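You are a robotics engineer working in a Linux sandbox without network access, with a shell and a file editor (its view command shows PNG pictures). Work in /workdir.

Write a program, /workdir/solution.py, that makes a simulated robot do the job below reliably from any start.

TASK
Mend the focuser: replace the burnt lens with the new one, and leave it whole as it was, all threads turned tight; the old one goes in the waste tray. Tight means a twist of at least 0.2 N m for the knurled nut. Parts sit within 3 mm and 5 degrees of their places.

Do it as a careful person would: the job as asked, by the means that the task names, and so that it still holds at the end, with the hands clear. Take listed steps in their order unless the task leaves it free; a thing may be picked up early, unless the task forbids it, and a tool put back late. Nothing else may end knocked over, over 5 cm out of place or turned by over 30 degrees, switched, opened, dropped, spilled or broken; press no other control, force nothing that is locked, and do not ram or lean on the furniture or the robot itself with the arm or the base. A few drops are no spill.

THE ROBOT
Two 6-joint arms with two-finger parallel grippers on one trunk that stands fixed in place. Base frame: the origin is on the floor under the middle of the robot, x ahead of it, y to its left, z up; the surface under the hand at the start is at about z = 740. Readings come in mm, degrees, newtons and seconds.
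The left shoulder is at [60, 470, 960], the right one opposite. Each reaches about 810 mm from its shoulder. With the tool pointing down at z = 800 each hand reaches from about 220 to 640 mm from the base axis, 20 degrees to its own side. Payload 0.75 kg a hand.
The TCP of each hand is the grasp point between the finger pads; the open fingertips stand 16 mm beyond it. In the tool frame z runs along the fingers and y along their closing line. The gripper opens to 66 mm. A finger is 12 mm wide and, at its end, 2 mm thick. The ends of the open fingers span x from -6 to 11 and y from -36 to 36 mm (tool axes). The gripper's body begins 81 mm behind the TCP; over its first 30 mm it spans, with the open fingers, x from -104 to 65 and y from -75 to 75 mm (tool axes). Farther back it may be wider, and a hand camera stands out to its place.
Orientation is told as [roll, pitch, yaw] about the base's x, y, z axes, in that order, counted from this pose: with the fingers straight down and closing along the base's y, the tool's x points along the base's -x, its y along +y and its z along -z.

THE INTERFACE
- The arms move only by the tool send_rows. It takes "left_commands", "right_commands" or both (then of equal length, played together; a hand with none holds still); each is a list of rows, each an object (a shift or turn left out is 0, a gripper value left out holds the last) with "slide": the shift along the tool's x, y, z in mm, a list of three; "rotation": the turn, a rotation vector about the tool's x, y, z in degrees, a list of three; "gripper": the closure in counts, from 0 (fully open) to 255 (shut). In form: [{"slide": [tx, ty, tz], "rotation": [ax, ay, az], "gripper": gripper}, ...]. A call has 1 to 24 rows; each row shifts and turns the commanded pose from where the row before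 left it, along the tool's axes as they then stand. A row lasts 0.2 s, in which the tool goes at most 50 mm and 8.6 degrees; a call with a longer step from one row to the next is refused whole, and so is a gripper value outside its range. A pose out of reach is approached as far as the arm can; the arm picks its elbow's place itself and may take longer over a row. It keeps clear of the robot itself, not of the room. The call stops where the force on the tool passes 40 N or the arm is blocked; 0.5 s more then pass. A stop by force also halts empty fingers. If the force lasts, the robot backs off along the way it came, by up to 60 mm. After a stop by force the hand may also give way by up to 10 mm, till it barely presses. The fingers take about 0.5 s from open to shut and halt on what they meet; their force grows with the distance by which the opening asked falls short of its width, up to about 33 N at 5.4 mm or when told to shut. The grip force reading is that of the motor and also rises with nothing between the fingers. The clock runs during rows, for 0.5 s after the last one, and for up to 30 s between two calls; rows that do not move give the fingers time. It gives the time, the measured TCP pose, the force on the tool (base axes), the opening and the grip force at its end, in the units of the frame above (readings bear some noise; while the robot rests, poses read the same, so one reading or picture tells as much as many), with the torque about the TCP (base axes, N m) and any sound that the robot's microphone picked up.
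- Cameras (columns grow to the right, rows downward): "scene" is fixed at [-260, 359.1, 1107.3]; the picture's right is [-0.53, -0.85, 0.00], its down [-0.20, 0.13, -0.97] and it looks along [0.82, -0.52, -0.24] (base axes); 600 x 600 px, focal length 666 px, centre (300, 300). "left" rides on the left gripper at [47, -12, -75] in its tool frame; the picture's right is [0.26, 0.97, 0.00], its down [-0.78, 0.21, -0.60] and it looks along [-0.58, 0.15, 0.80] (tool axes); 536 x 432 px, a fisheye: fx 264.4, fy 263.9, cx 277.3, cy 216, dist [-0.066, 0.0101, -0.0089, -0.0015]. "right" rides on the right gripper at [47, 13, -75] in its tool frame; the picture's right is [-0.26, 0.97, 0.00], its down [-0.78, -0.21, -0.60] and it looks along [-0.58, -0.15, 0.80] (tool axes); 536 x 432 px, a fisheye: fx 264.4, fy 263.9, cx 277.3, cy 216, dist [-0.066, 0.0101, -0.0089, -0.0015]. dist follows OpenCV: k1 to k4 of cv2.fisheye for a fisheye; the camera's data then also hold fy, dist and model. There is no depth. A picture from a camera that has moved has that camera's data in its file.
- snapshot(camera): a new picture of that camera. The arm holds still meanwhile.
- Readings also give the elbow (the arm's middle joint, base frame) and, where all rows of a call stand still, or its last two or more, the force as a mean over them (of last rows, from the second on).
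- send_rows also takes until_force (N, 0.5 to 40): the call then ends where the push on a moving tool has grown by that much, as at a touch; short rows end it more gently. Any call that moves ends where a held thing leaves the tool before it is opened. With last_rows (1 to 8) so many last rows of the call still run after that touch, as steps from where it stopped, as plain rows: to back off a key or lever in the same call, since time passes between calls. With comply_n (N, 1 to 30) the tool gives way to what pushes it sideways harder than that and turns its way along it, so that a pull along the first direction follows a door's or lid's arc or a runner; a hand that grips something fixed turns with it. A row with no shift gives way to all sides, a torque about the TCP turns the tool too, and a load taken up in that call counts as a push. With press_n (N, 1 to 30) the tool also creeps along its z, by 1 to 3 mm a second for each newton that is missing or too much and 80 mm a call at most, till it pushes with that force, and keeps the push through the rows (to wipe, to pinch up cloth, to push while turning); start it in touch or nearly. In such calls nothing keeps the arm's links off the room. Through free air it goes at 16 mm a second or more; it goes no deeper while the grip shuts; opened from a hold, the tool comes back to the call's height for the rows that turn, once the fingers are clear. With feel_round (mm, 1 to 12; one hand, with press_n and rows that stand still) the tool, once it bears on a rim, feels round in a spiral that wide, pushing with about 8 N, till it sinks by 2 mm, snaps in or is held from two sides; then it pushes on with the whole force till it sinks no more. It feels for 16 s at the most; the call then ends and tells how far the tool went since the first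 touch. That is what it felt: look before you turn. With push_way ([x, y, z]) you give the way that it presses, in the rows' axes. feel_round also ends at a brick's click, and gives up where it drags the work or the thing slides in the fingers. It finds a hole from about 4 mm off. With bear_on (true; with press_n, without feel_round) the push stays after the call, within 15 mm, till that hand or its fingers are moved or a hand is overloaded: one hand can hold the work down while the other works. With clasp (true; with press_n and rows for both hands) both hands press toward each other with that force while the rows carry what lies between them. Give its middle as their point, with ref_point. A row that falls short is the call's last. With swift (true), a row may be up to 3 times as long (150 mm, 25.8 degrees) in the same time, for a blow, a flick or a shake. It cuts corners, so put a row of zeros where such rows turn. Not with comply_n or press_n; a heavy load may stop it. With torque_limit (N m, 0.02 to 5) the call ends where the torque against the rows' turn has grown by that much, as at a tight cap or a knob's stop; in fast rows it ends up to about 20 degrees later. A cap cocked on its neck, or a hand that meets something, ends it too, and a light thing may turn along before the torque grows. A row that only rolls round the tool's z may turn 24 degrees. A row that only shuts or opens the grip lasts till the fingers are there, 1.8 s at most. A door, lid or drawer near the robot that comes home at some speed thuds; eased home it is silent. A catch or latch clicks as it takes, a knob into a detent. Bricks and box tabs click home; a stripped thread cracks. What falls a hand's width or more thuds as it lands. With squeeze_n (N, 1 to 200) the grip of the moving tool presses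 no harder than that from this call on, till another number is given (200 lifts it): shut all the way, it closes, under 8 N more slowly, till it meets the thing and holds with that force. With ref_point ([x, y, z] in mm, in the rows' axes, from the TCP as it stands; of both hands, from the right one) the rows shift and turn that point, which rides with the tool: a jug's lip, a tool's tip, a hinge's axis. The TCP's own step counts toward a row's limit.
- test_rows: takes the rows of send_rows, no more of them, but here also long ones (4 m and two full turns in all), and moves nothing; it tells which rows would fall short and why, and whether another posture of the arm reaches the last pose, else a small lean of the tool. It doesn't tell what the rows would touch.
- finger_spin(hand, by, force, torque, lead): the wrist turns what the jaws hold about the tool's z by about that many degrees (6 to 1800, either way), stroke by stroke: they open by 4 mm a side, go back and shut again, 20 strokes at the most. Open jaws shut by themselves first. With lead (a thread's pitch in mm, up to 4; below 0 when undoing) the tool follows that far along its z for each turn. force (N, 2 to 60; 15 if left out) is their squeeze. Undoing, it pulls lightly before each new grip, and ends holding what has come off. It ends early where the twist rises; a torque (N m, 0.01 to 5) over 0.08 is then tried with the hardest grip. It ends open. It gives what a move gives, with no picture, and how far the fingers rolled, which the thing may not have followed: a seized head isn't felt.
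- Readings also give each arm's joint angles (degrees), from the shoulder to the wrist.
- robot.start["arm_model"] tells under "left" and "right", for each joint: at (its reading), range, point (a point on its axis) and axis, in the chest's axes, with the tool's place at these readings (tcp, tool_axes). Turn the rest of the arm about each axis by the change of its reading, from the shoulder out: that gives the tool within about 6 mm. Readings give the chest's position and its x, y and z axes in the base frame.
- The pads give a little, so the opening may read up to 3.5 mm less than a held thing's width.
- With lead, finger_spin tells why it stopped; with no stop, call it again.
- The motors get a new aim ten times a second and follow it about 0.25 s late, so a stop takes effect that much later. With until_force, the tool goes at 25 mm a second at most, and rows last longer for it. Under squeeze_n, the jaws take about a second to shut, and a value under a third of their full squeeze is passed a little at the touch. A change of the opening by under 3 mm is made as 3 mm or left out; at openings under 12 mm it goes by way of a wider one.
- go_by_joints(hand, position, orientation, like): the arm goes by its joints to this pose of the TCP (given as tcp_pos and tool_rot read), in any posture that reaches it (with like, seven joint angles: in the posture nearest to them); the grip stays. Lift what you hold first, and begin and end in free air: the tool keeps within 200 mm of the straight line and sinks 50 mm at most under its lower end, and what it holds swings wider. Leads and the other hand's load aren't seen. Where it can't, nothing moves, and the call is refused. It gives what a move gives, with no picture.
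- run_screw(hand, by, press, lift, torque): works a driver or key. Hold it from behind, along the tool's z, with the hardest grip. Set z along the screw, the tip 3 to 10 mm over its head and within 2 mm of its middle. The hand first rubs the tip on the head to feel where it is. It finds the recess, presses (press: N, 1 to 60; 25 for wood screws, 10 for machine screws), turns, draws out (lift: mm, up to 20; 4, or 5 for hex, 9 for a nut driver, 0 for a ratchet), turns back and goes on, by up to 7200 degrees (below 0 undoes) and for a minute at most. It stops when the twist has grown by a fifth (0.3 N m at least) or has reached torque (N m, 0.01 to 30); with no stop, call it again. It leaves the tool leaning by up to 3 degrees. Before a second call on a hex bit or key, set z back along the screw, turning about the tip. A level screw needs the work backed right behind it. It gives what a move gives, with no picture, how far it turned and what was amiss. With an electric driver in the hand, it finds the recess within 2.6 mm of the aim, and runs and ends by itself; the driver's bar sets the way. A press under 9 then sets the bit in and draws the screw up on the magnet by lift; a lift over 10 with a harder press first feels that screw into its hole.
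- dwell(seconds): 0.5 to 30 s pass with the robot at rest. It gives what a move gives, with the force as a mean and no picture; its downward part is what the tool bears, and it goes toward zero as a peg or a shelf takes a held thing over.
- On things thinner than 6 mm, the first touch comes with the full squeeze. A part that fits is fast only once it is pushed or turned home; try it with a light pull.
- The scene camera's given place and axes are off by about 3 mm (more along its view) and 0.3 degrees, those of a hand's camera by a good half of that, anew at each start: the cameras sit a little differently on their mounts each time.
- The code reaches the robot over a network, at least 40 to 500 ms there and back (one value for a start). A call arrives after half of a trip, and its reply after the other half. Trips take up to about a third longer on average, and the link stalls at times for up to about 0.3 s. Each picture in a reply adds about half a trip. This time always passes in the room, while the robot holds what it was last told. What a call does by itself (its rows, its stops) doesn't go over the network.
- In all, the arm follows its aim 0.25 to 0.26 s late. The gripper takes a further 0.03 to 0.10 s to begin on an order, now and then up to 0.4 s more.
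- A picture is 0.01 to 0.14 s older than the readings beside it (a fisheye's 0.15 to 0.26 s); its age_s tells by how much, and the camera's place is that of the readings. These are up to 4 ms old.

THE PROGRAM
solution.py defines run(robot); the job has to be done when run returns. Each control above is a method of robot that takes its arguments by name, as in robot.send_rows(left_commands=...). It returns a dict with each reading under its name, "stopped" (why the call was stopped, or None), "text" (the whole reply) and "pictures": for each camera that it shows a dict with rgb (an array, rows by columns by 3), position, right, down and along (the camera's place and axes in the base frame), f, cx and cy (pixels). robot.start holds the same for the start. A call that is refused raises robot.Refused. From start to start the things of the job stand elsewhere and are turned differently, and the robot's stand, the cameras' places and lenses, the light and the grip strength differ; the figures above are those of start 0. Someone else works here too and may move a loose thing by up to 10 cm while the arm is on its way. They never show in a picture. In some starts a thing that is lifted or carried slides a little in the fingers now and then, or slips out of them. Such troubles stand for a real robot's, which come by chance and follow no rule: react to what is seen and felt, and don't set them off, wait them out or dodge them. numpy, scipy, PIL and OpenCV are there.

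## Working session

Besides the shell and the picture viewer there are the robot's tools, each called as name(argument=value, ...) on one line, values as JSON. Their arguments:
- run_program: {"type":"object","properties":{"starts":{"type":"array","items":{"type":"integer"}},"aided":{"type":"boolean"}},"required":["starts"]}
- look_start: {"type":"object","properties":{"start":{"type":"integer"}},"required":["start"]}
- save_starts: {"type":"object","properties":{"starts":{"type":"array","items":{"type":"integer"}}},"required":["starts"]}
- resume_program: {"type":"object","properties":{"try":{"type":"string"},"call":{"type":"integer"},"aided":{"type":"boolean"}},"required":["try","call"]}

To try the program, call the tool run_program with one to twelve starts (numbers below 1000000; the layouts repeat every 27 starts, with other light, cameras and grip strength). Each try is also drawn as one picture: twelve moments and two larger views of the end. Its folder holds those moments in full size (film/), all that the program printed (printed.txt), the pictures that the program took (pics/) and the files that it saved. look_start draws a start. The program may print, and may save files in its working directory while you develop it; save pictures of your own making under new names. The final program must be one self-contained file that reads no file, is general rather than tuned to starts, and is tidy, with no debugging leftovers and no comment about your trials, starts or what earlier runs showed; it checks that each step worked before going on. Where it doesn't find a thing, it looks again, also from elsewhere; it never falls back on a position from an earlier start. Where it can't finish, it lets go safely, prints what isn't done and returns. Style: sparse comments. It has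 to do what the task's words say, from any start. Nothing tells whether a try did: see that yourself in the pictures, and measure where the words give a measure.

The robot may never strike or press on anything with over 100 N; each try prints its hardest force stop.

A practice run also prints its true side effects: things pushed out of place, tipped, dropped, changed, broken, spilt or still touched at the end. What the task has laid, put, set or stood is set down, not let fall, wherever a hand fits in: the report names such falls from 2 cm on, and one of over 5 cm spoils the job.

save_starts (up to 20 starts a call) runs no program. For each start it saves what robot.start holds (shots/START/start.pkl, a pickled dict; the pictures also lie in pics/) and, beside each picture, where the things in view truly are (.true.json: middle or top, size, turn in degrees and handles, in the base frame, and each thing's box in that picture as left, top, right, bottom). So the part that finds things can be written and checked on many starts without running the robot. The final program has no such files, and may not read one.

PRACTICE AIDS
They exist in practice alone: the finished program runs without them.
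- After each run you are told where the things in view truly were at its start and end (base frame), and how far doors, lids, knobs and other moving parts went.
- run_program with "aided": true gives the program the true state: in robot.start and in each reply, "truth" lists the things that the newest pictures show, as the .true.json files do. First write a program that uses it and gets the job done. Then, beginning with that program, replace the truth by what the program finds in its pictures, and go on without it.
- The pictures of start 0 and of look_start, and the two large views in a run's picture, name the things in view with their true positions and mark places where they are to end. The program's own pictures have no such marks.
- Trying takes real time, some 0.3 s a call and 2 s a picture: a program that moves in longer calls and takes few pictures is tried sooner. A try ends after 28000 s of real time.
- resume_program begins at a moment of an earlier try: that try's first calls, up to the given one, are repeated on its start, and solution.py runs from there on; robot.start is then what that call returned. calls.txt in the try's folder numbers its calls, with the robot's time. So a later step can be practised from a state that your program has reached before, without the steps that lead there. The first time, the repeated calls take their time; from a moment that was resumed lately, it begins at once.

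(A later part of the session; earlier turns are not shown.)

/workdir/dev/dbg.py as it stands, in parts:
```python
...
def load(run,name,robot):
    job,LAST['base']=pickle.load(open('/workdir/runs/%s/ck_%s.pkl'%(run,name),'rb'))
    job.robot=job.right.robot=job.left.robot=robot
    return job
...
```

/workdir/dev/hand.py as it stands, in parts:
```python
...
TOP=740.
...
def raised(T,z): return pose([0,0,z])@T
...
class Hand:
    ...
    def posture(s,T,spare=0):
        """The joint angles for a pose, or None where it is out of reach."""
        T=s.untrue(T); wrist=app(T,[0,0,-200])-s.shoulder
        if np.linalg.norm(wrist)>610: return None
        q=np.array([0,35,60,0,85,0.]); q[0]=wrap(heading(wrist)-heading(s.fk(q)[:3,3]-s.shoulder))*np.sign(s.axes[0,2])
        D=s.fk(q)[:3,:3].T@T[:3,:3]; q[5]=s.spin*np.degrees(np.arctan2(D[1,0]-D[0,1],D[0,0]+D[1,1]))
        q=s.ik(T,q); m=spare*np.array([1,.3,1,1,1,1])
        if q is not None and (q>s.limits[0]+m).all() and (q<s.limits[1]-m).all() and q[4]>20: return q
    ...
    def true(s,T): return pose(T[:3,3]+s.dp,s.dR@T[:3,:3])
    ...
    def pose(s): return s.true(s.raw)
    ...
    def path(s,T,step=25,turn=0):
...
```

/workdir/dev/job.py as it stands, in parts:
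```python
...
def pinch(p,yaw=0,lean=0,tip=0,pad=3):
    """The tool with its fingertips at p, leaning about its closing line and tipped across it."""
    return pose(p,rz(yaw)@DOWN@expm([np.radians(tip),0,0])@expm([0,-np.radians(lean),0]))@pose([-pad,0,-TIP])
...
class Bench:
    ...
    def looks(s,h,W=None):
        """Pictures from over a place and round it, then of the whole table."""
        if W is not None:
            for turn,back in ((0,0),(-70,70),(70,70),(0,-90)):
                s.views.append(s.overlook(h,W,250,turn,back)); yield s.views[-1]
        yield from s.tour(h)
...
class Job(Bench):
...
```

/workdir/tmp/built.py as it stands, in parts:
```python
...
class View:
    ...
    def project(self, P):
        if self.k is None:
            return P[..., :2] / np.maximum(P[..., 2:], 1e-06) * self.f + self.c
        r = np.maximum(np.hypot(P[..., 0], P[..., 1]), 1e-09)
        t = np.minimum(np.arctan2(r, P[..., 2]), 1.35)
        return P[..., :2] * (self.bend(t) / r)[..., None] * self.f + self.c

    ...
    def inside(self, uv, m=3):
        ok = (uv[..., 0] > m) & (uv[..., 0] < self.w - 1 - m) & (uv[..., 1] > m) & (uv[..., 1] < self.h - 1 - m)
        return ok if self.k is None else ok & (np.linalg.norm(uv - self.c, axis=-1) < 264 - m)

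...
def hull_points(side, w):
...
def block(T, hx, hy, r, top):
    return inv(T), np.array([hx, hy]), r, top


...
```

```bash
cd /workdir; cat tools/fits.py tools/wset.py tools/sheet.py | head -90; ls tmp | head -80
```

```text
import sys;sys.path.insert(0,'/workdir/dev')
from hand import *
# usage: fits.py run cols scale n n n...   (a-b ranges allowed)
L=pickle.load(open('runs/%s/log.pkl'%sys.argv[1],'rb')); cols=int(sys.argv[2]); sc=float(sys.argv[3])
ns=[]; crop=None; raw=False
for a in sys.argv[4:]:
    if a=='raw': raw=True
    elif ',' in a: crop=[int(x) for x in a.split(',')]
    else: ns+=list(range(int(a.split('-')[0]),int(a.split('-')[-1])+1))
looks={l[4]['n']:l for l in L if l[0]=='look'}; ims=[]
for n in ns:
    if n not in looks: continue
    fs=[l for l in L if l[0]=='fit' and l[1]==n]
    im=draw(View(looks[n][3]),[] if raw else [f[5] for f in fs],sc,crop).copy()
    cv2.putText(im,'%d %s '%(n,looks[n][2])+' '.join('%s %.2f'%(f[2],f[4]) for f in fs[:4]),(4,14),0,.5,(0,0,255),1); ims.append(im)
while len(ims)%cols: ims.append(ims[0]*0)
cv2.imwrite('tmp/a.png',np.vstack([np.hstack(ims[i:i+cols]) for i in range(0,len(ims),cols)]))
import sys;sys.path[:0]=['/workdir/dev','/workdir/tools','/workdir/tmp']
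from job import *
import seek,job,glob
seek.note=job.note=lambda *a,**k:0
class H: pass
def load_views(r,first=4):
    L=pickle.load(open('/workdir/runs/%s/log.pkl'%r,'rb')); out=[]
    for l in L:
        if l[0]=='look' and l[1]=='right':
            v=View(l[3]); m=l[4]; v.T=pose(m['raw'][:3,3]+m['dp'],m['dR']@m['raw'][:3,:3])@m['mount']; v.blind=[(fingers(m['width']),inv(m['mount']))]; v.n=m['n']; v.truth=m['truth']
            f=[x for x in L if x[0]=='fit' and x[1]==v.n and x[2]=='stand']
            if f: v.stand,v.score=f[-1][3],f[-1][4]; out.append(v)
    return out[:first]
RUNS={0:'041_start0',1:'045_start1',3:'045_start3',5:'044_start5',9:'045_start9',15:'045_start15',16:'045_start16',17:'045_start17',21:'044_start21',25:'044_start25'}
if __name__=='__main__':
    ims=[]
    for n,r in RUNS.items():
        for v in [load_views(r)[k] for k in (0,2)]:
            c=v.project(app(inv(v.T)@v.stand,[0,0,20])).astype(int); im=np.pad(v.rgb,((150,150),(150,150),(0,0)))[c[1]+20:c[1]+280,c[0]+20:c[0]+280,::-1].copy()
            im=cv2.resize(im,None,fx=1.4,fy=1.4,interpolation=cv2.INTER_CUBIC); cv2.putText(im,str(n),(4,20),0,.7,(0,0,255),2); ims.append(im)
    cv2.imwrite('/workdir/tmp/a.png',np.vstack([np.hstack(ims[i:i+4]) for i in range(0,20,4)]))
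import sys;sys.path.insert(0,'/workdir/dev')
from hand import *
rows=[]
for r in sys.argv[1:]:
    L=pickle.load(open('runs/%s/log.pkl'%r,'rb'))
    ims=[l[3]['rgb'] for l in L if l[0]=='look']+[l[1]['rgb'] for l in L if l[0]=='scene']
    ims=[cv2.resize(i[:,:,::-1],(400,322),interpolation=cv2.INTER_AREA) for i in ims]
    rows+=[np.hstack(ims[:4]),np.hstack(ims[4:8])]
cv2.imwrite('tmp/a.png',np.vstack(rows))
__pycache__
a.png
b0.png
b1.png
b15.png
b17.png
b2.png
b21.png
b25.png
b9.png
built.py
common.py
crop.png
d1
d2
fits.pkl
free0.png
free1.png
free10.png
free11.png
free12.png
free13.png
free14.png
free15.png
free16.png
free17.png
free18.png
free19.png
free2.png
free20.png
free21.png
free22.png
free23.png
free24.png
free25.png
free26.png
free3.png
free4.png
free5.png
free6.png
free7.png
free8.png
free9.png
in0.pkl
in1.pkl
in2.pkl
in3.pkl
in4.pkl
in5.pkl
j_005_start20.png
j_005_start4.png
notes.txt
nut10.pkl
nut11.pkl
nut12.pkl
nut13.pkl
nut14.pkl
nut9.pkl
off.pkl
off.py
scene0.png
scene1.png
scene2.png
state.pkl
t.py
wedge1.py
wedge2.py
```

```bash
cd /workdir; grep -B3 -A2 "left the tool" runs/033_start85/notes.txt runs/021_start23/notes.txt | cut -c1-200; for r in 15 16 17; do echo == $r; grep -E "haul|!" runs/049_start$r/notes.txt | cut -c1-110 | tail -28; done
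```

```text
runs/033_start85/notes.txt-589/80   take [-0.87  0.06 -0.45] 23.3 rise 1.0 0.64 []
runs/033_start85/notes.txt-590/80    ! ['stopped in row 20 (right hand): the torque grew by the amount asked; the commanded pose is now the measured on']
runs/033_start85/notes.txt-590/80   turned 265 [ 0.1  -0.24 -0.14]
runs/033_start85/notes.txt:599/80    ! ['stopped in row 3 (right hand): the held thing left the tool; the commanded pose is now the measured one']
runs/033_start85/notes.txt-605/80 tighten [ 0.    0.1   0.13  0.14  0.17  0.17  0.1   0.02  0.13  0.01 -0.01 -0.01  0.   -0.01  0.05  0.01] 149
runs/033_start85/notes.txt-607/80    ! ['stopped in row 7 (right hand): the torque grew by the amount asked; the commanded pose is now the measured one']
--
runs/021_start23/notes.txt-186/26   lift [-0.8 -0.6  7.2] [-0.6 -0.6 -5.3]
runs/021_start23/notes.txt-187/26   lift [-0.4 -0.2 28.2] [-1.3 -0.6 -6. ]
runs/021_start23/notes.txt-188/26   lift [ 0.6  0.4 42.9] [-0.4  0.  -6.2]
runs/021_start23/notes.txt:191/26    ! ['stopped in row 7 (right hand): the held thing left the tool; the commanded pose is now the measured one']
== 15
24/6     haul [ 494.1 -283.2  845.4] [20.9  5.3 -4.5] 47.4
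25/6     haul [ 488.7 -284.2  845.9] [22.7  5.  -5.7] 47.4
26/6     haul [ 480.8 -285.   845.5] [20.1  3.2 -4.3] 47.4
27/6     haul [ 474.2 -284.6  846.1] [21.8  2.9 -5.1] 47.4
28/6     haul [ 467.  -283.9  845.8] [21.6  0.8 -3.9] 47.4
29/6     haul [ 459.7 -282.4  845.9] [21.2 -0.9 -4.3] 47.4
30/6     haul [ 456.1 -281.3  846.7] [23.1 -2.1 -5.1] 47.4
31/6     haul [ 448.6 -277.2  846.3] [18.1 -4.4 -3.1] 47.4
33/6     haul [ 447.6 -277.7  845.9] [13.5  4.8 -3. ] 47.5
34/6     haul [ 445.3 -278.1  847.1] [14.9  5.6 -3.2] 47.5
35/6     haul [ 442.6 -278.4  848.2] [12.7  5.  -1.4] 47.5
36/6     haul [ 439.8 -278.6  849.2] [13.7  5.4 -1.4] 47.5
37/6     haul [ 436.8 -279.3  850.3] [14.4  5.2 -2.2] 47.5
38/6     haul [ 434.1 -279.4  851.2] [13.9  5.2 -3.7] 47.5
39/6     haul [ 431.5 -279.8  852.1] [13.6  6.  -2.1] 47.5
40/6     haul [ 428.6 -280.1  852.8] [14.1  6.3 -2.6] 47.5
41/6     haul [ 426.2 -280.5  853.5] [13.8  4.2 -3.5] 47.5
42/6     haul [ 423.1 -280.7  854. ] [14.2  3.9 -2.4] 47.5
43/6     haul [ 420.9 -280.9  854.3] [14.7  3.6 -3.3] 47.5
44/6     haul [ 419.5 -280.9  854.6] [16.4  3.9 -4.3] 47.5
47/6     haul [ 444.3 -274.2  847.4] [ -8.9  -1.9 -16.6] 47.5
48/6     haul [ 446.9 -273.5  848.8] [-11.6  -2.6 -13.7] 47.5
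49/6     haul [ 448.9 -271.6  849.4] [-13.6  -3.   -9.4] 47.5
50/6     haul [ 451.4 -270.7  850.3] [-13.9  -2.3  -8.5] 47.5
51/6     haul [ 456.1 -270.4  851.1] [-13.8  -1.8  -9.3] 47.5
52/6     haul [ 458.7 -270.1  852.1] [-14.6  -1.7  -6.4] 47.6
53/6     haul [ 460.4 -271.1  853.1] [-14.8  -0.8  -4.9] 47.5
== 16
28/6     haul [ 419.6  -122.    843.09] [10.1 19.5 -4.5] 47.4
29/6     haul [ 417.5  -129.    843.29] [10.7 20.3 -5.4] 47.4
30/6     haul [ 415.5  -135.8   843.39] [10.1 20.7 -5.1] 47.4
31/6     haul [ 414.4  -142.1   843.49] [ 8.7 19.4 -4.5] 47.4
32/6     haul [ 413.7  -150.1   843.59] [ 8.  19.8 -5. ] 47.4
33/6     haul [ 412.8  -158.5   843.39] [ 6.8 21.  -4.7] 47.4
34/6     haul [ 412.3  -165.7   843.39] [ 6.7 19.2 -5.7] 47.4
35/6     haul [ 412.4  -173.3   843.59] [ 5.9 20.1 -4.8] 47.4
36/6     haul [ 412.7  -180.5   843.49] [ 5.2 19.3 -5. ] 47.4
37/6     haul [ 412.7  -187.8   843.79] [ 5.7 20.  -4.8] 47.4
39/6     haul [ 412.5  -188.    843.79] [10.1  9.4 -4.1] 47.4
40/6     haul [ 412.1  -190.4   844.89] [ 8.9  8.1 -1.9] 47.4
41/6     haul [ 411.6  -193.4   846.09] [ 8.6  9.4 -3.4] 47.4
42/6     haul [ 411.1  -195.5   847.09] [ 9.2  9.5 -4. ] 47.4
43/6     haul [ 410.8  -198.6   847.79] [ 9.4  9.5 -3.8] 47.4
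44/6     haul [ 410.2  -201.1   848.99] [ 8.5  9.1 -3. ] 47.4
45/6     haul [ 409.6  -203.4   849.69] [10.9  8.5 -3.4] 47.4
46/6     haul [ 409.4  -206.4   850.49] [10.9  9.3 -2.5] 47.4
47/6     haul [ 409.   -208.7   851.19] [ 7.8  8.8 -1.8] 47.4
48/6     haul [ 408.6  -211.    851.79] [10.8  8.3 -2.7] 47.4
49/6     haul [ 408.4  -213.5   852.09] [11.4  8.9 -3.3] 47.4
52/6     haul [ 410.3  -187.1   840.99] [ -6.1  -4.8 -20.7] 47.4
53/6     haul [ 410.3  -184.5   842.29] [ -7.8  -7.8 -16.4] 47.4
54/6     haul [ 410.7  -182.2   843.39] [ -8.3 -11.  -13. ] 47.4
55/6     haul [ 411.4  -179.3   844.39] [ -9.9 -11.3 -10.6] 47.4
56/6     haul [ 412.2  -176.    845.39] [ -8.5 -12.5  -9.7] 47.4
57/6     haul [ 412.8  -172.1   846.89] [-10.9 -13.4  -6.8] 47.4
58/6     haul [ 413.4  -170.3   847.29] [-10.5 -11.9  -6.6] 47.4
== 17
54/6     haul [ 417.4  -249.9   855.97] [20.6  0.4 -3.6] 47.6
55/6     haul [ 415.2  -249.    855.77] [ 8.9 -1.  -8.4] 47.6
56/6     haul [ 414.4  -248.8   855.77] [  3.8  -1.6 -15.5] 47.6
57/6     haul [ 414.2  -248.4   855.57] [  0.   -2.9 -12.8] 47.6
58/6     haul [ 414.9  -247.1   855.17] [ -4.6  -1.6 -10. ] 48.0
59/6     haul [ 415.8  -245.9   855.17] [-6.2 -0.4 -7.9] 48.0
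60/6     haul [ 416.   -245.6   855.17] [-7.1  0.2 -7.2] 48.0
61/6     haul [ 416.2  -245.    855.07] [-8.1  3.  -6.7] 48.0
62/6     haul [ 416.5  -244.7   855.07] [-9.9  3.5 -7.4] 48.0
63/6     haul [ 416.6  -244.9   855.07] [-11.    6.7  -7. ] 48.0
64/6     haul [ 416.6  -245.1   854.97] [-13.1   6.6  -6.9] 48.0
65/6     haul [ 416.5  -245.5   854.97] [-15.5   7.7  -5.2] 48.0
66/6     haul [ 416.7  -245.9   854.67] [-17.8   8.   -5.2] 48.0
67/6     haul [ 417.3  -245.9   854.97] [-19.8   9.3  -4.1] 48.0
68/6     haul [ 423.2  -253.5   854.87] [-13.5   6.   -4.6] 48.4
69/6     haul [ 423.8  -252.6   854.57] [-4.5 10.4 -1.5] 48.4
70/6     haul [ 424.6  -251.5   854.37] [-0.8  9.8  2.6] 48.4
71/6     haul [ 424.5  -251.7   854.47] [ 4.3 11.3  0.8] 48.4
72/6     haul [ 424.2  -251.8   854.57] [ 9.5 12.2 -4.6] 48.4
73/6     haul [ 423.7  -251.9   854.77] [12.5 11.4 -6. ] 48.4
74/6     haul [ 423.5  -251.9   854.87] [14.7 10.9 -5.9] 48.4
75/6     haul [ 423.3  -252.1   854.97] [17.7 11.2 -9. ] 48.4
76/6     haul [ 422.9  -252.3   855.17] [20.2  8.9 -7.6] 48.4
77/6     haul [ 422.6  -252.7   855.17] [21.   7.9 -7.5] 48.4
78/6     haul [ 419.8  -252.4   854.67] [19.1  5.4 -6.3] 48.4
79/6     haul [ 419.   -251.8   854.77] [  6.3   0.9 -20.6] 48.4
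80/6    ! ['stopped in row 1 (right hand): the held thing left the tool; the commanded pose is now the measure
80/6     haul [ 413.6  -251.2   852.27] [ 0.2  0.3 -0.9] 37.1
```

View /workdir/runs/049_start15/film.png

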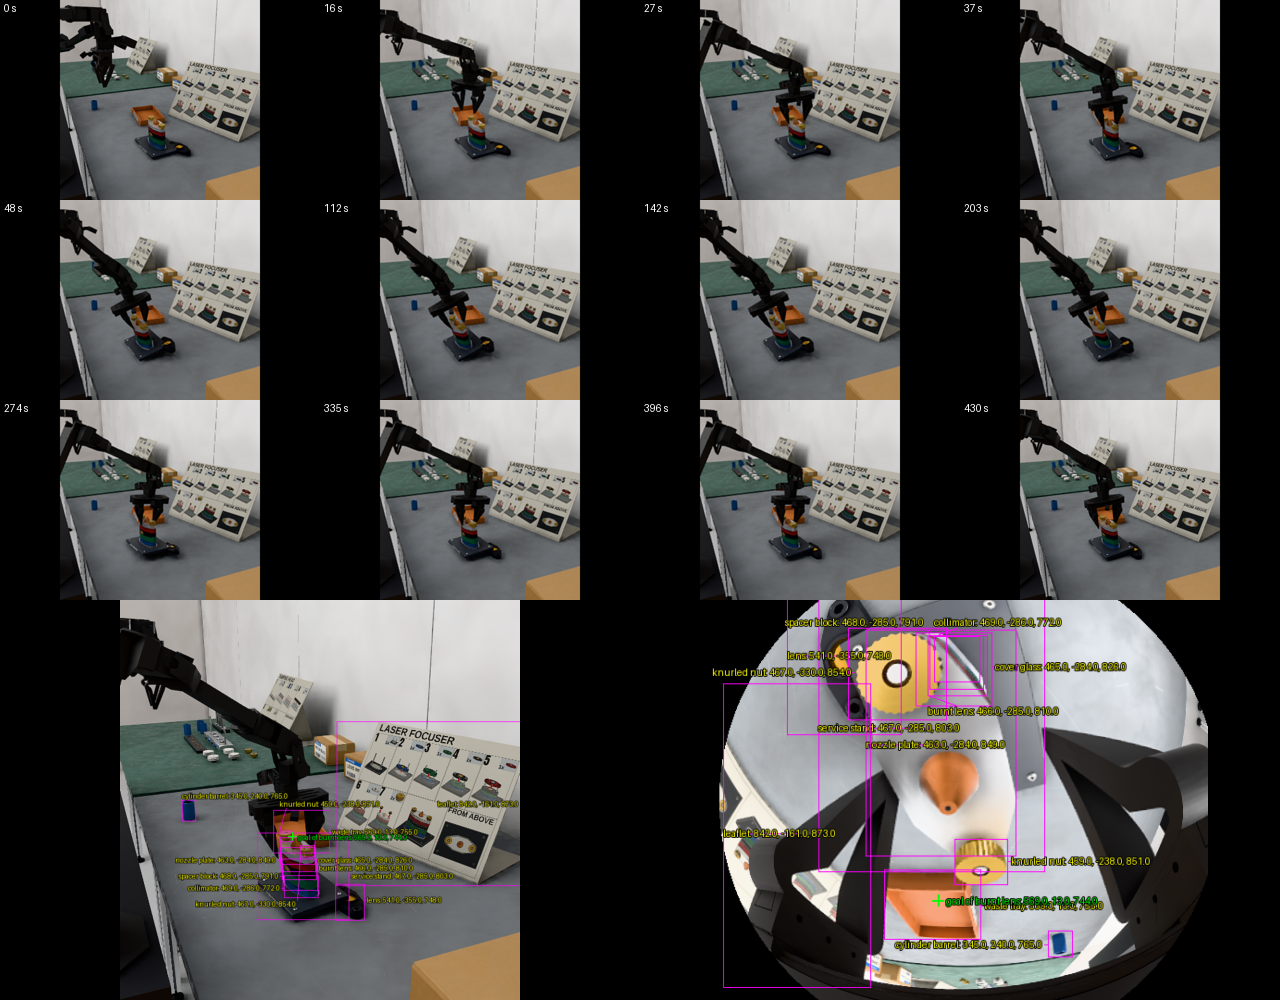

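```bash
cd /workdir; sed -n '/^180\//,$p' runs/021_start23/notes.txt | cut -c1-200 | head -30; cat runs/021_start23/printed.txt | tail -5 | cut -c1-300; python3 - <<'E'
import sys,pickle;sys.path[:0]=['dev']
import numpy as np
for r in ('021_start23','033_start107'):
    L=pickle.load(open('runs/%s/log.pkl'%r,'rb'))
    rows=[l for l in L if l[0]=='rows']
    for i,l in enumerate(rows):
        if 'left the tool' in l[2]['text']:
            for m in rows[i-1:i+2]:
                d=m[2]; print(r,m[1],d['clock'],d[m[1]+'_tcp_pos'],d[m[1]+'_width'],len(m[4]),[(t['name'],t.get('centre'),t.get('tilt'),t.get('yaw')) for t in d.get('truth',[]) if t['name'] in('nozzle plate','service stand')])
E
```

```text
    d=s.send(rows[i:i+24],**kw)
  File "/workdir/dev/hand.py", line 71, in send
    if s.holds and s.width<8: raise Dropped('the %s slipped out of the fingers'%s.holds)
                              ^^^^^^^^^^^^^^^^^^^^^^^^^^^^^^^^^^^^^^^^^^^^^^^^^^^^^^^^^^
hand.Dropped: the white slipped out of the fingers
021_start23 right 302.5 [470.4, -387.2, 910.4] 47.5 14 [('service stand', [463.0, -232.0, 797.0], 0, -74.0), ('nozzle plate', [467.0, -389.0, 903.0], 1, -168.0)]
021_start23 right 304.5 [467.5, -390.1, 798.1] 4.8 7 [('service stand', [463.0, -232.0, 797.0], 0, -74.0), ('nozzle plate', [454.0, -375.0, 755.0], 0, -161.0)]
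033_start107 left 1044.2 [302.4, -20.7, 904.6] 47.3 6 []
033_start107 left 1047.6 [404.0, 83.7, 908.0] 0.0 21 []
033_start107 right 1048.8 [313.9, -404.2, 1045.5] 48.2 1 []
```

View /workdir/runs/021_start23/film.png

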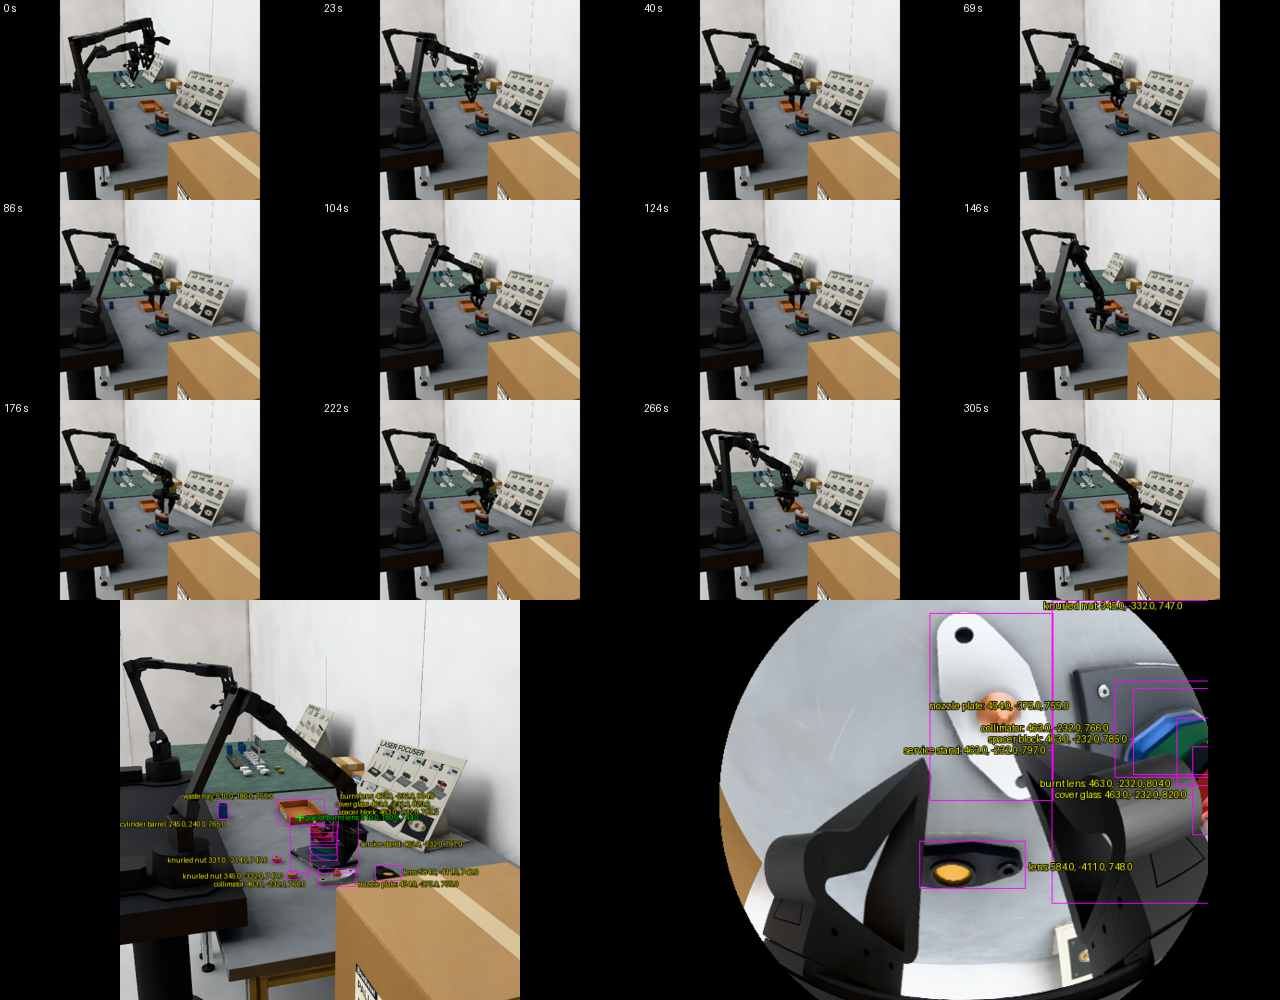

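```bash
cd /workdir; cat > tmp/t.py <<'E'
import sys;sys.path[:0]=['/workdir/dev']
from job import *
class R: start=pickle.load(open('/workdir/shots/0/start.pkl','rb'))
j=Job(R()); h=j.right; print(h.limits)
floor=[block(pose([0,0,TOP]),2000,2000,0,0)]
for r in (330,400,470,530):
  p=h.shoulder+[r*.95,r*.31,0]; p[2]=TOP+5
  out=[]
  for turn in range(0,360,30):
    ok=[l for l in range(-70,71,5) if all(h.posture(raised(pinch(p,18+turn,l),z),2) is not None for z in (0,80))]
    out.append('%d:%s'%(turn,(min(ok),max(ok)) if ok else None))
  print(r,' '.join(out))
for l in range(-60,61,10): print(l,round(app(pinch([0,0,5],0,l),hull_points('right',66)[8:])[:,2].min()),end='; ')
L=pickle.load(open('runs/049_start1/log.pkl','rb')); looks={l[4]['n']:l for l in L if l[0]=='look'}
ns=[l[1] for l in L if l[0]=='fit' and l[2] in('held','nut -1','nut 1')]; print(ns)
E
python3 tmp/t.py; grep "nut" runs/049_start1/notes.txt | grep -v "see nut [01]\." | cut -c1-100 | head -30
```

```text
[[-171.  -100.    20.  -171.  -101.  -171. ]
 [ 171.    68.5  168.   171.   122.   171. ]]
330 0:(-60, 5) 30:(-70, 35) 60:(-70, 55) 90:(-70, 70) 120:(-70, 70) 150:(-70, 70) 180:None 210:(-70, 70) 240:(-70, 70) 270:(-70, 70) 300:(-70, 55) 330:(-70, 40)
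400 0:(-50, 10) 30:(-50, 50) 60:(-65, 70) 90:(-70, 70) 120:(-70, 65) 150:(-70, 55) 180:None 210:(-70, 55) 240:(-70, 65) 270:(-70, 70) 300:(-65, 70) 330:(-50, 50)
470 0:(-30, 15) 30:(-35, 60) 60:(-45, 70) 90:(-70, 70) 120:(-70, 50) 150:(-70, 35) 180:None 210:(-70, 35) 240:(-70, 50) 270:(-70, 70) 300:(-45, 70) 330:(-35, 60)
530 0:(-15, 20) 30:(-15, 70) 60:(-25, 70) 90:(-55, 55) 120:(-70, 25) 150:(-70, 20) 180:None 210:(-70, 20) 240:(-70, 25) 270:(-55, 55) 300:(-25, 70) 330:(-15, 70)
-60 -26; -50 0; -40 10; -30 13; -20 16; -10 19; 0 21; 10 19; 20 17; 30 15; 40 12; 50 9; 60 -5; [21, 22, 33, 44, 48, 52, 56, 61, 62, 63, 68, 69, 70, 75, 76, 77, 79, 80, 81, 82, 83, 91, 92, 93, 93, 95, 96, 97, 98, 99, 100, 101, 102, 103, 113, 114, 115]
101/24 spot nut -1 [ 510. -210.] 30 seen 1.0 taken 0.0
180/33 nut lift 7 [-0.4  0.  13. ] [ 0.  -0.9 -4.1] 23.1
190/34 put nut -1 [ 0.02 -0.64  0.94] [-4.1 -2.8  9.2]
196/35 spot nut 1 [ 555. -255.] 23 seen 1.0 taken 0.0
270/44 nut lift 7 [ 0.3  0.  15. ] [-0.1  0.2 -3.3] 23.4
280/45 put nut 1 [0.75 0.52 1.57] [-7.2 -4.3  8.2]
538/80     see nut -1 1.0 [ 509.39 -210.21  739.11] 30.1 tilt [-0.03  0.01] moved [-0.6  -0.84 -0.89
540/81     see nut -1 1.0 [ 509.36 -210.02  739.04] 30.1 tilt [-0.09  0.01] moved [-0.03  0.19 -0.07
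546/81 picked nut -1 [0.06 0.58 0.06] 22.8
564/84 slip on nut -1 [ 0.79  0.25 -2.01] [ 0.11 -0.12 -0.12] sunk 7.4 [0.09 0.45] [1.5 0.6 5.7] [-0
645/92     see nut 1 1.0 [ 554.38 -255.48  738.61] 23.5 tilt [-0.03 -0.02] moved [ 0.23  0.08 -1.39]
647/93     see nut 1 0.0 [ 554.38 -255.48  738.61] 23.5 tilt [ 0. -0.] moved [0. 0. 0.]
649/94     see nut 1 0.95 [ 613.33 -227.01  739.96] -0.0 tilt [-0.08 -0.02] moved [ 1.33  0.99 -0.04
649/94     see nut 1 0.95 [ 613.39 -226.96  739.85] -0.0 tilt [-0.16 -0.04] moved [ 0.06  0.05 -0.11
649/94 seek nut 1 1.76 (array([ 613.39, -226.96,  739.85]), 0, 0)
651/95 spot nut 1 [ 495. -195.] 32 seen 1.0 taken 0.0
655/96     see nut 1 1.0 [ 614.9  -226.04  738.48] 23.7 tilt [-0.02 -0.01] moved [ 1.51  0.92 -1.37]
657/97     see nut 1 0.98 [ 615.1  -225.68  738.49] 23.7 tilt [-0.01 -0.  ] moved [0.21 0.36 0.  ]
665/97 picked nut 1 [ 1.05  0.97 -1.04] 23.1
677/99 put nut 1 [-1.53 -0.38  1.73] [-4.8 -3.4  3.3]
683/100     see nut 1 1.0 [ 496.88 -194.04  738.89] 32.2 tilt [-0.04 -0.  ] moved [ 0.28  0.5  -1.11
685/101     see nut 1 1.0 [ 497.02 -193.69  738.88] 32.2 tilt [-0.03  0.03] moved [ 0.14  0.35 -0.01
691/101 picked nut 1 [ 0.42 -0.49  1.7 ] 23.1
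708/104 slip on nut 1 [-0.25 -0.22 -4.56] [-0.18  0.08 -0.04] sunk 6.9 [0.25 0.38] [-0.1  0.3  7.3] 
```

```bash
cd /workdir; python3 tools/fits.py 049_start1 3 1 raw 35 44 80 92 95 98; python3 - <<'E'
import sys;sys.path[:0]=['/workdir/dev']
from job import *
L=pickle.load(open('runs/049_start1/log.pkl','rb')); looks={l[4]['n']:l for l in L if l[0]=='look'}
ims=[]
for n,l in looks.items():
    if 35<=n<80:
        v=View(l[3]); m=l[4]; T=pose(m['raw'][:3,3]+m['dp'],m['dR']@m['raw'][:3,:3])@m['mount']
        p=np.array([509.4,-210.1,746]); c=v.project(app(inv(T),p)); d=p-T[:3,3]; el=np.degrees(np.arcsin(-d[2]/np.linalg.norm(d)))
        if v.inside(c,25): print(n,round(el),round(np.linalg.norm(d)),c.round())
E
```

```text
44 70 146 [373.  83.]
45 50 346 [184. 208.]
46 70 240 [373.  37.]
47 66 204 [389.  36.]
48 29 274 [352. 316.]
50 70 240 [373.  38.]
51 64 188 [399.  38.]
53 47 362 [370. 220.]
54 70 238 [373.  39.]
55 61 174 [409.  36.]
57 71 249 [370.  35.]
58 68 223 [382.  37.]
59 30 306 [477. 240.]
60 23 285 [496. 269.]
61 24 287 [493. 266.]
62 70 242 [374.  42.]
63 68 226 [378.  41.]
64 71 253 [365.  37.]
65 68 225 [378.  37.]
69 70 242 [372.  41.]
70 68 225 [378.  39.]
71 71 255 [365.  37.]
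72 68 225 [380.  39.]
73 33 286 [346. 300.]
74 25 262 [357. 335.]
75 26 265 [356. 328.]
76 70 242 [369.  39.]
77 68 227 [377.  38.]
78 58 275 [144. 128.]
79 73 164 [273. 127.]
```

View /workdir/tmp/a.png

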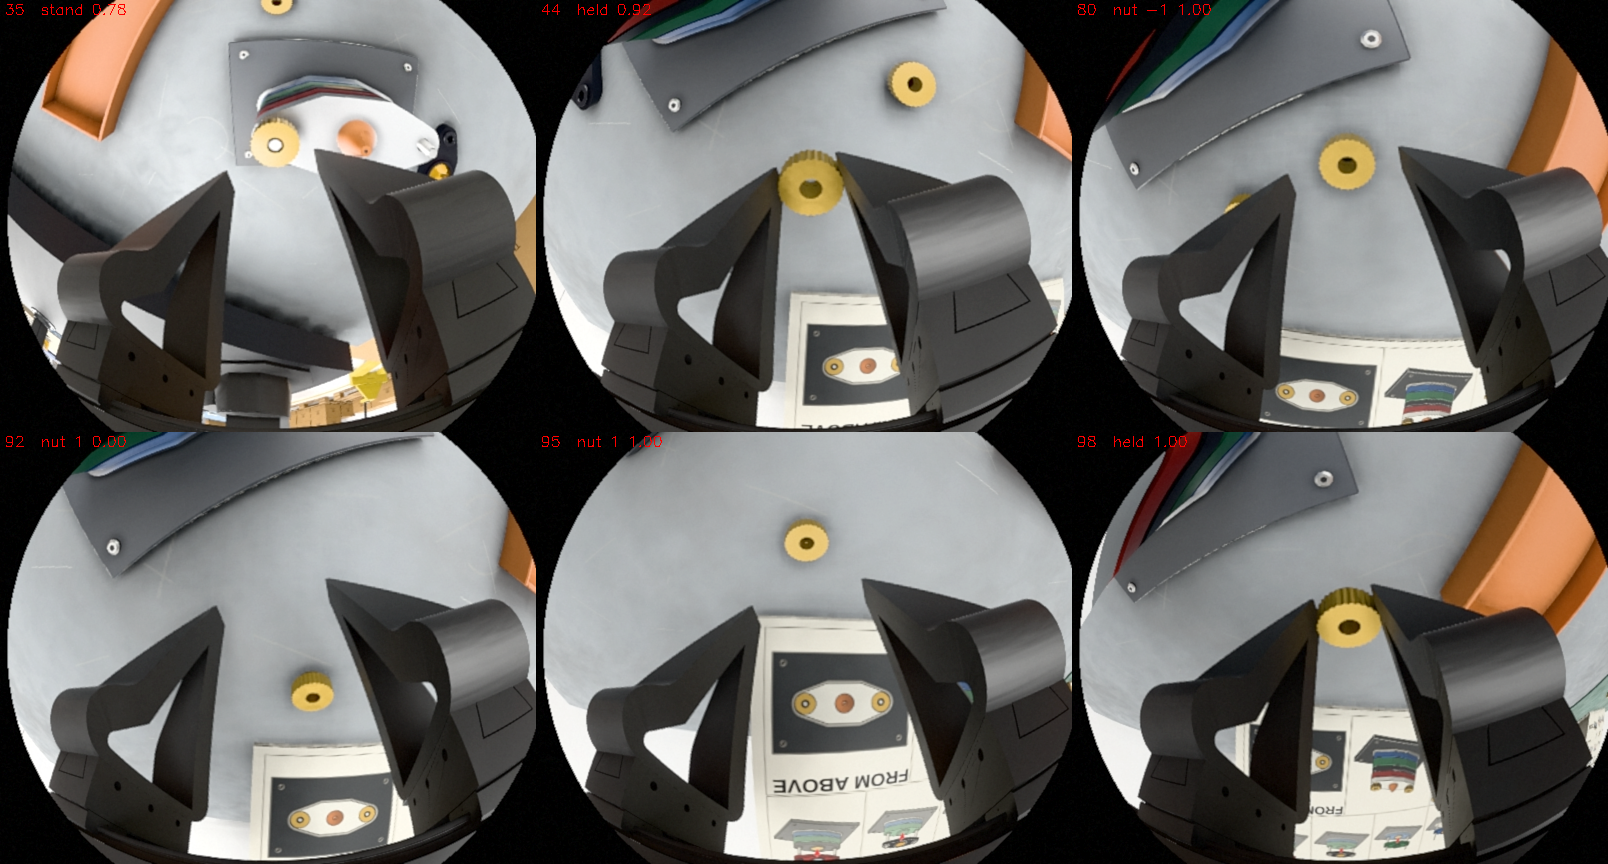

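```bash
cd /workdir; python3 - <<'E'
import sys;sys.path[:0]=['/workdir/dev']
from job import *
L=pickle.load(open('runs/049_start1/log.pkl','rb')); looks={l[4]['n']:l for l in L if l[0]=='look'}
ims=[]
for n in (48,60,74,75):
    l=looks[n]; v=View(l[3]); m=l[4]; T=pose(m['raw'][:3,3]+m['dp'],m['dR']@m['raw'][:3,:3])@m['mount']
    c=v.project(app(inv(T),[509.4,-210.1,746])).astype(int); ims.append(cv2.resize(v.rgb[c[1]-25:c[1]+25,c[0]-25:c[0]+25,::-1],None,fx=7,fy=7,interpolation=cv2.INTER_CUBIC))
row=np.hstack(ims)
im=cv2.imread('start0/pics/000_scene.png'); print(im.shape)
cv2.imwrite('tmp/a.png',row)
import json,glob
print([t for t in pickle.load(open('shots/0/start.pkl','rb')).get('truth',[])][:1])
for f in glob.glob('shots/2/pics/*true.json')[:1]:
    for t in json.load(open(f)): print(t) if isinstance(t,dict) and t.get('name') in('knurled nut','lens','nozzle plate','cover glass') else None
E
```

```text
(600, 600, 3)
[]
```

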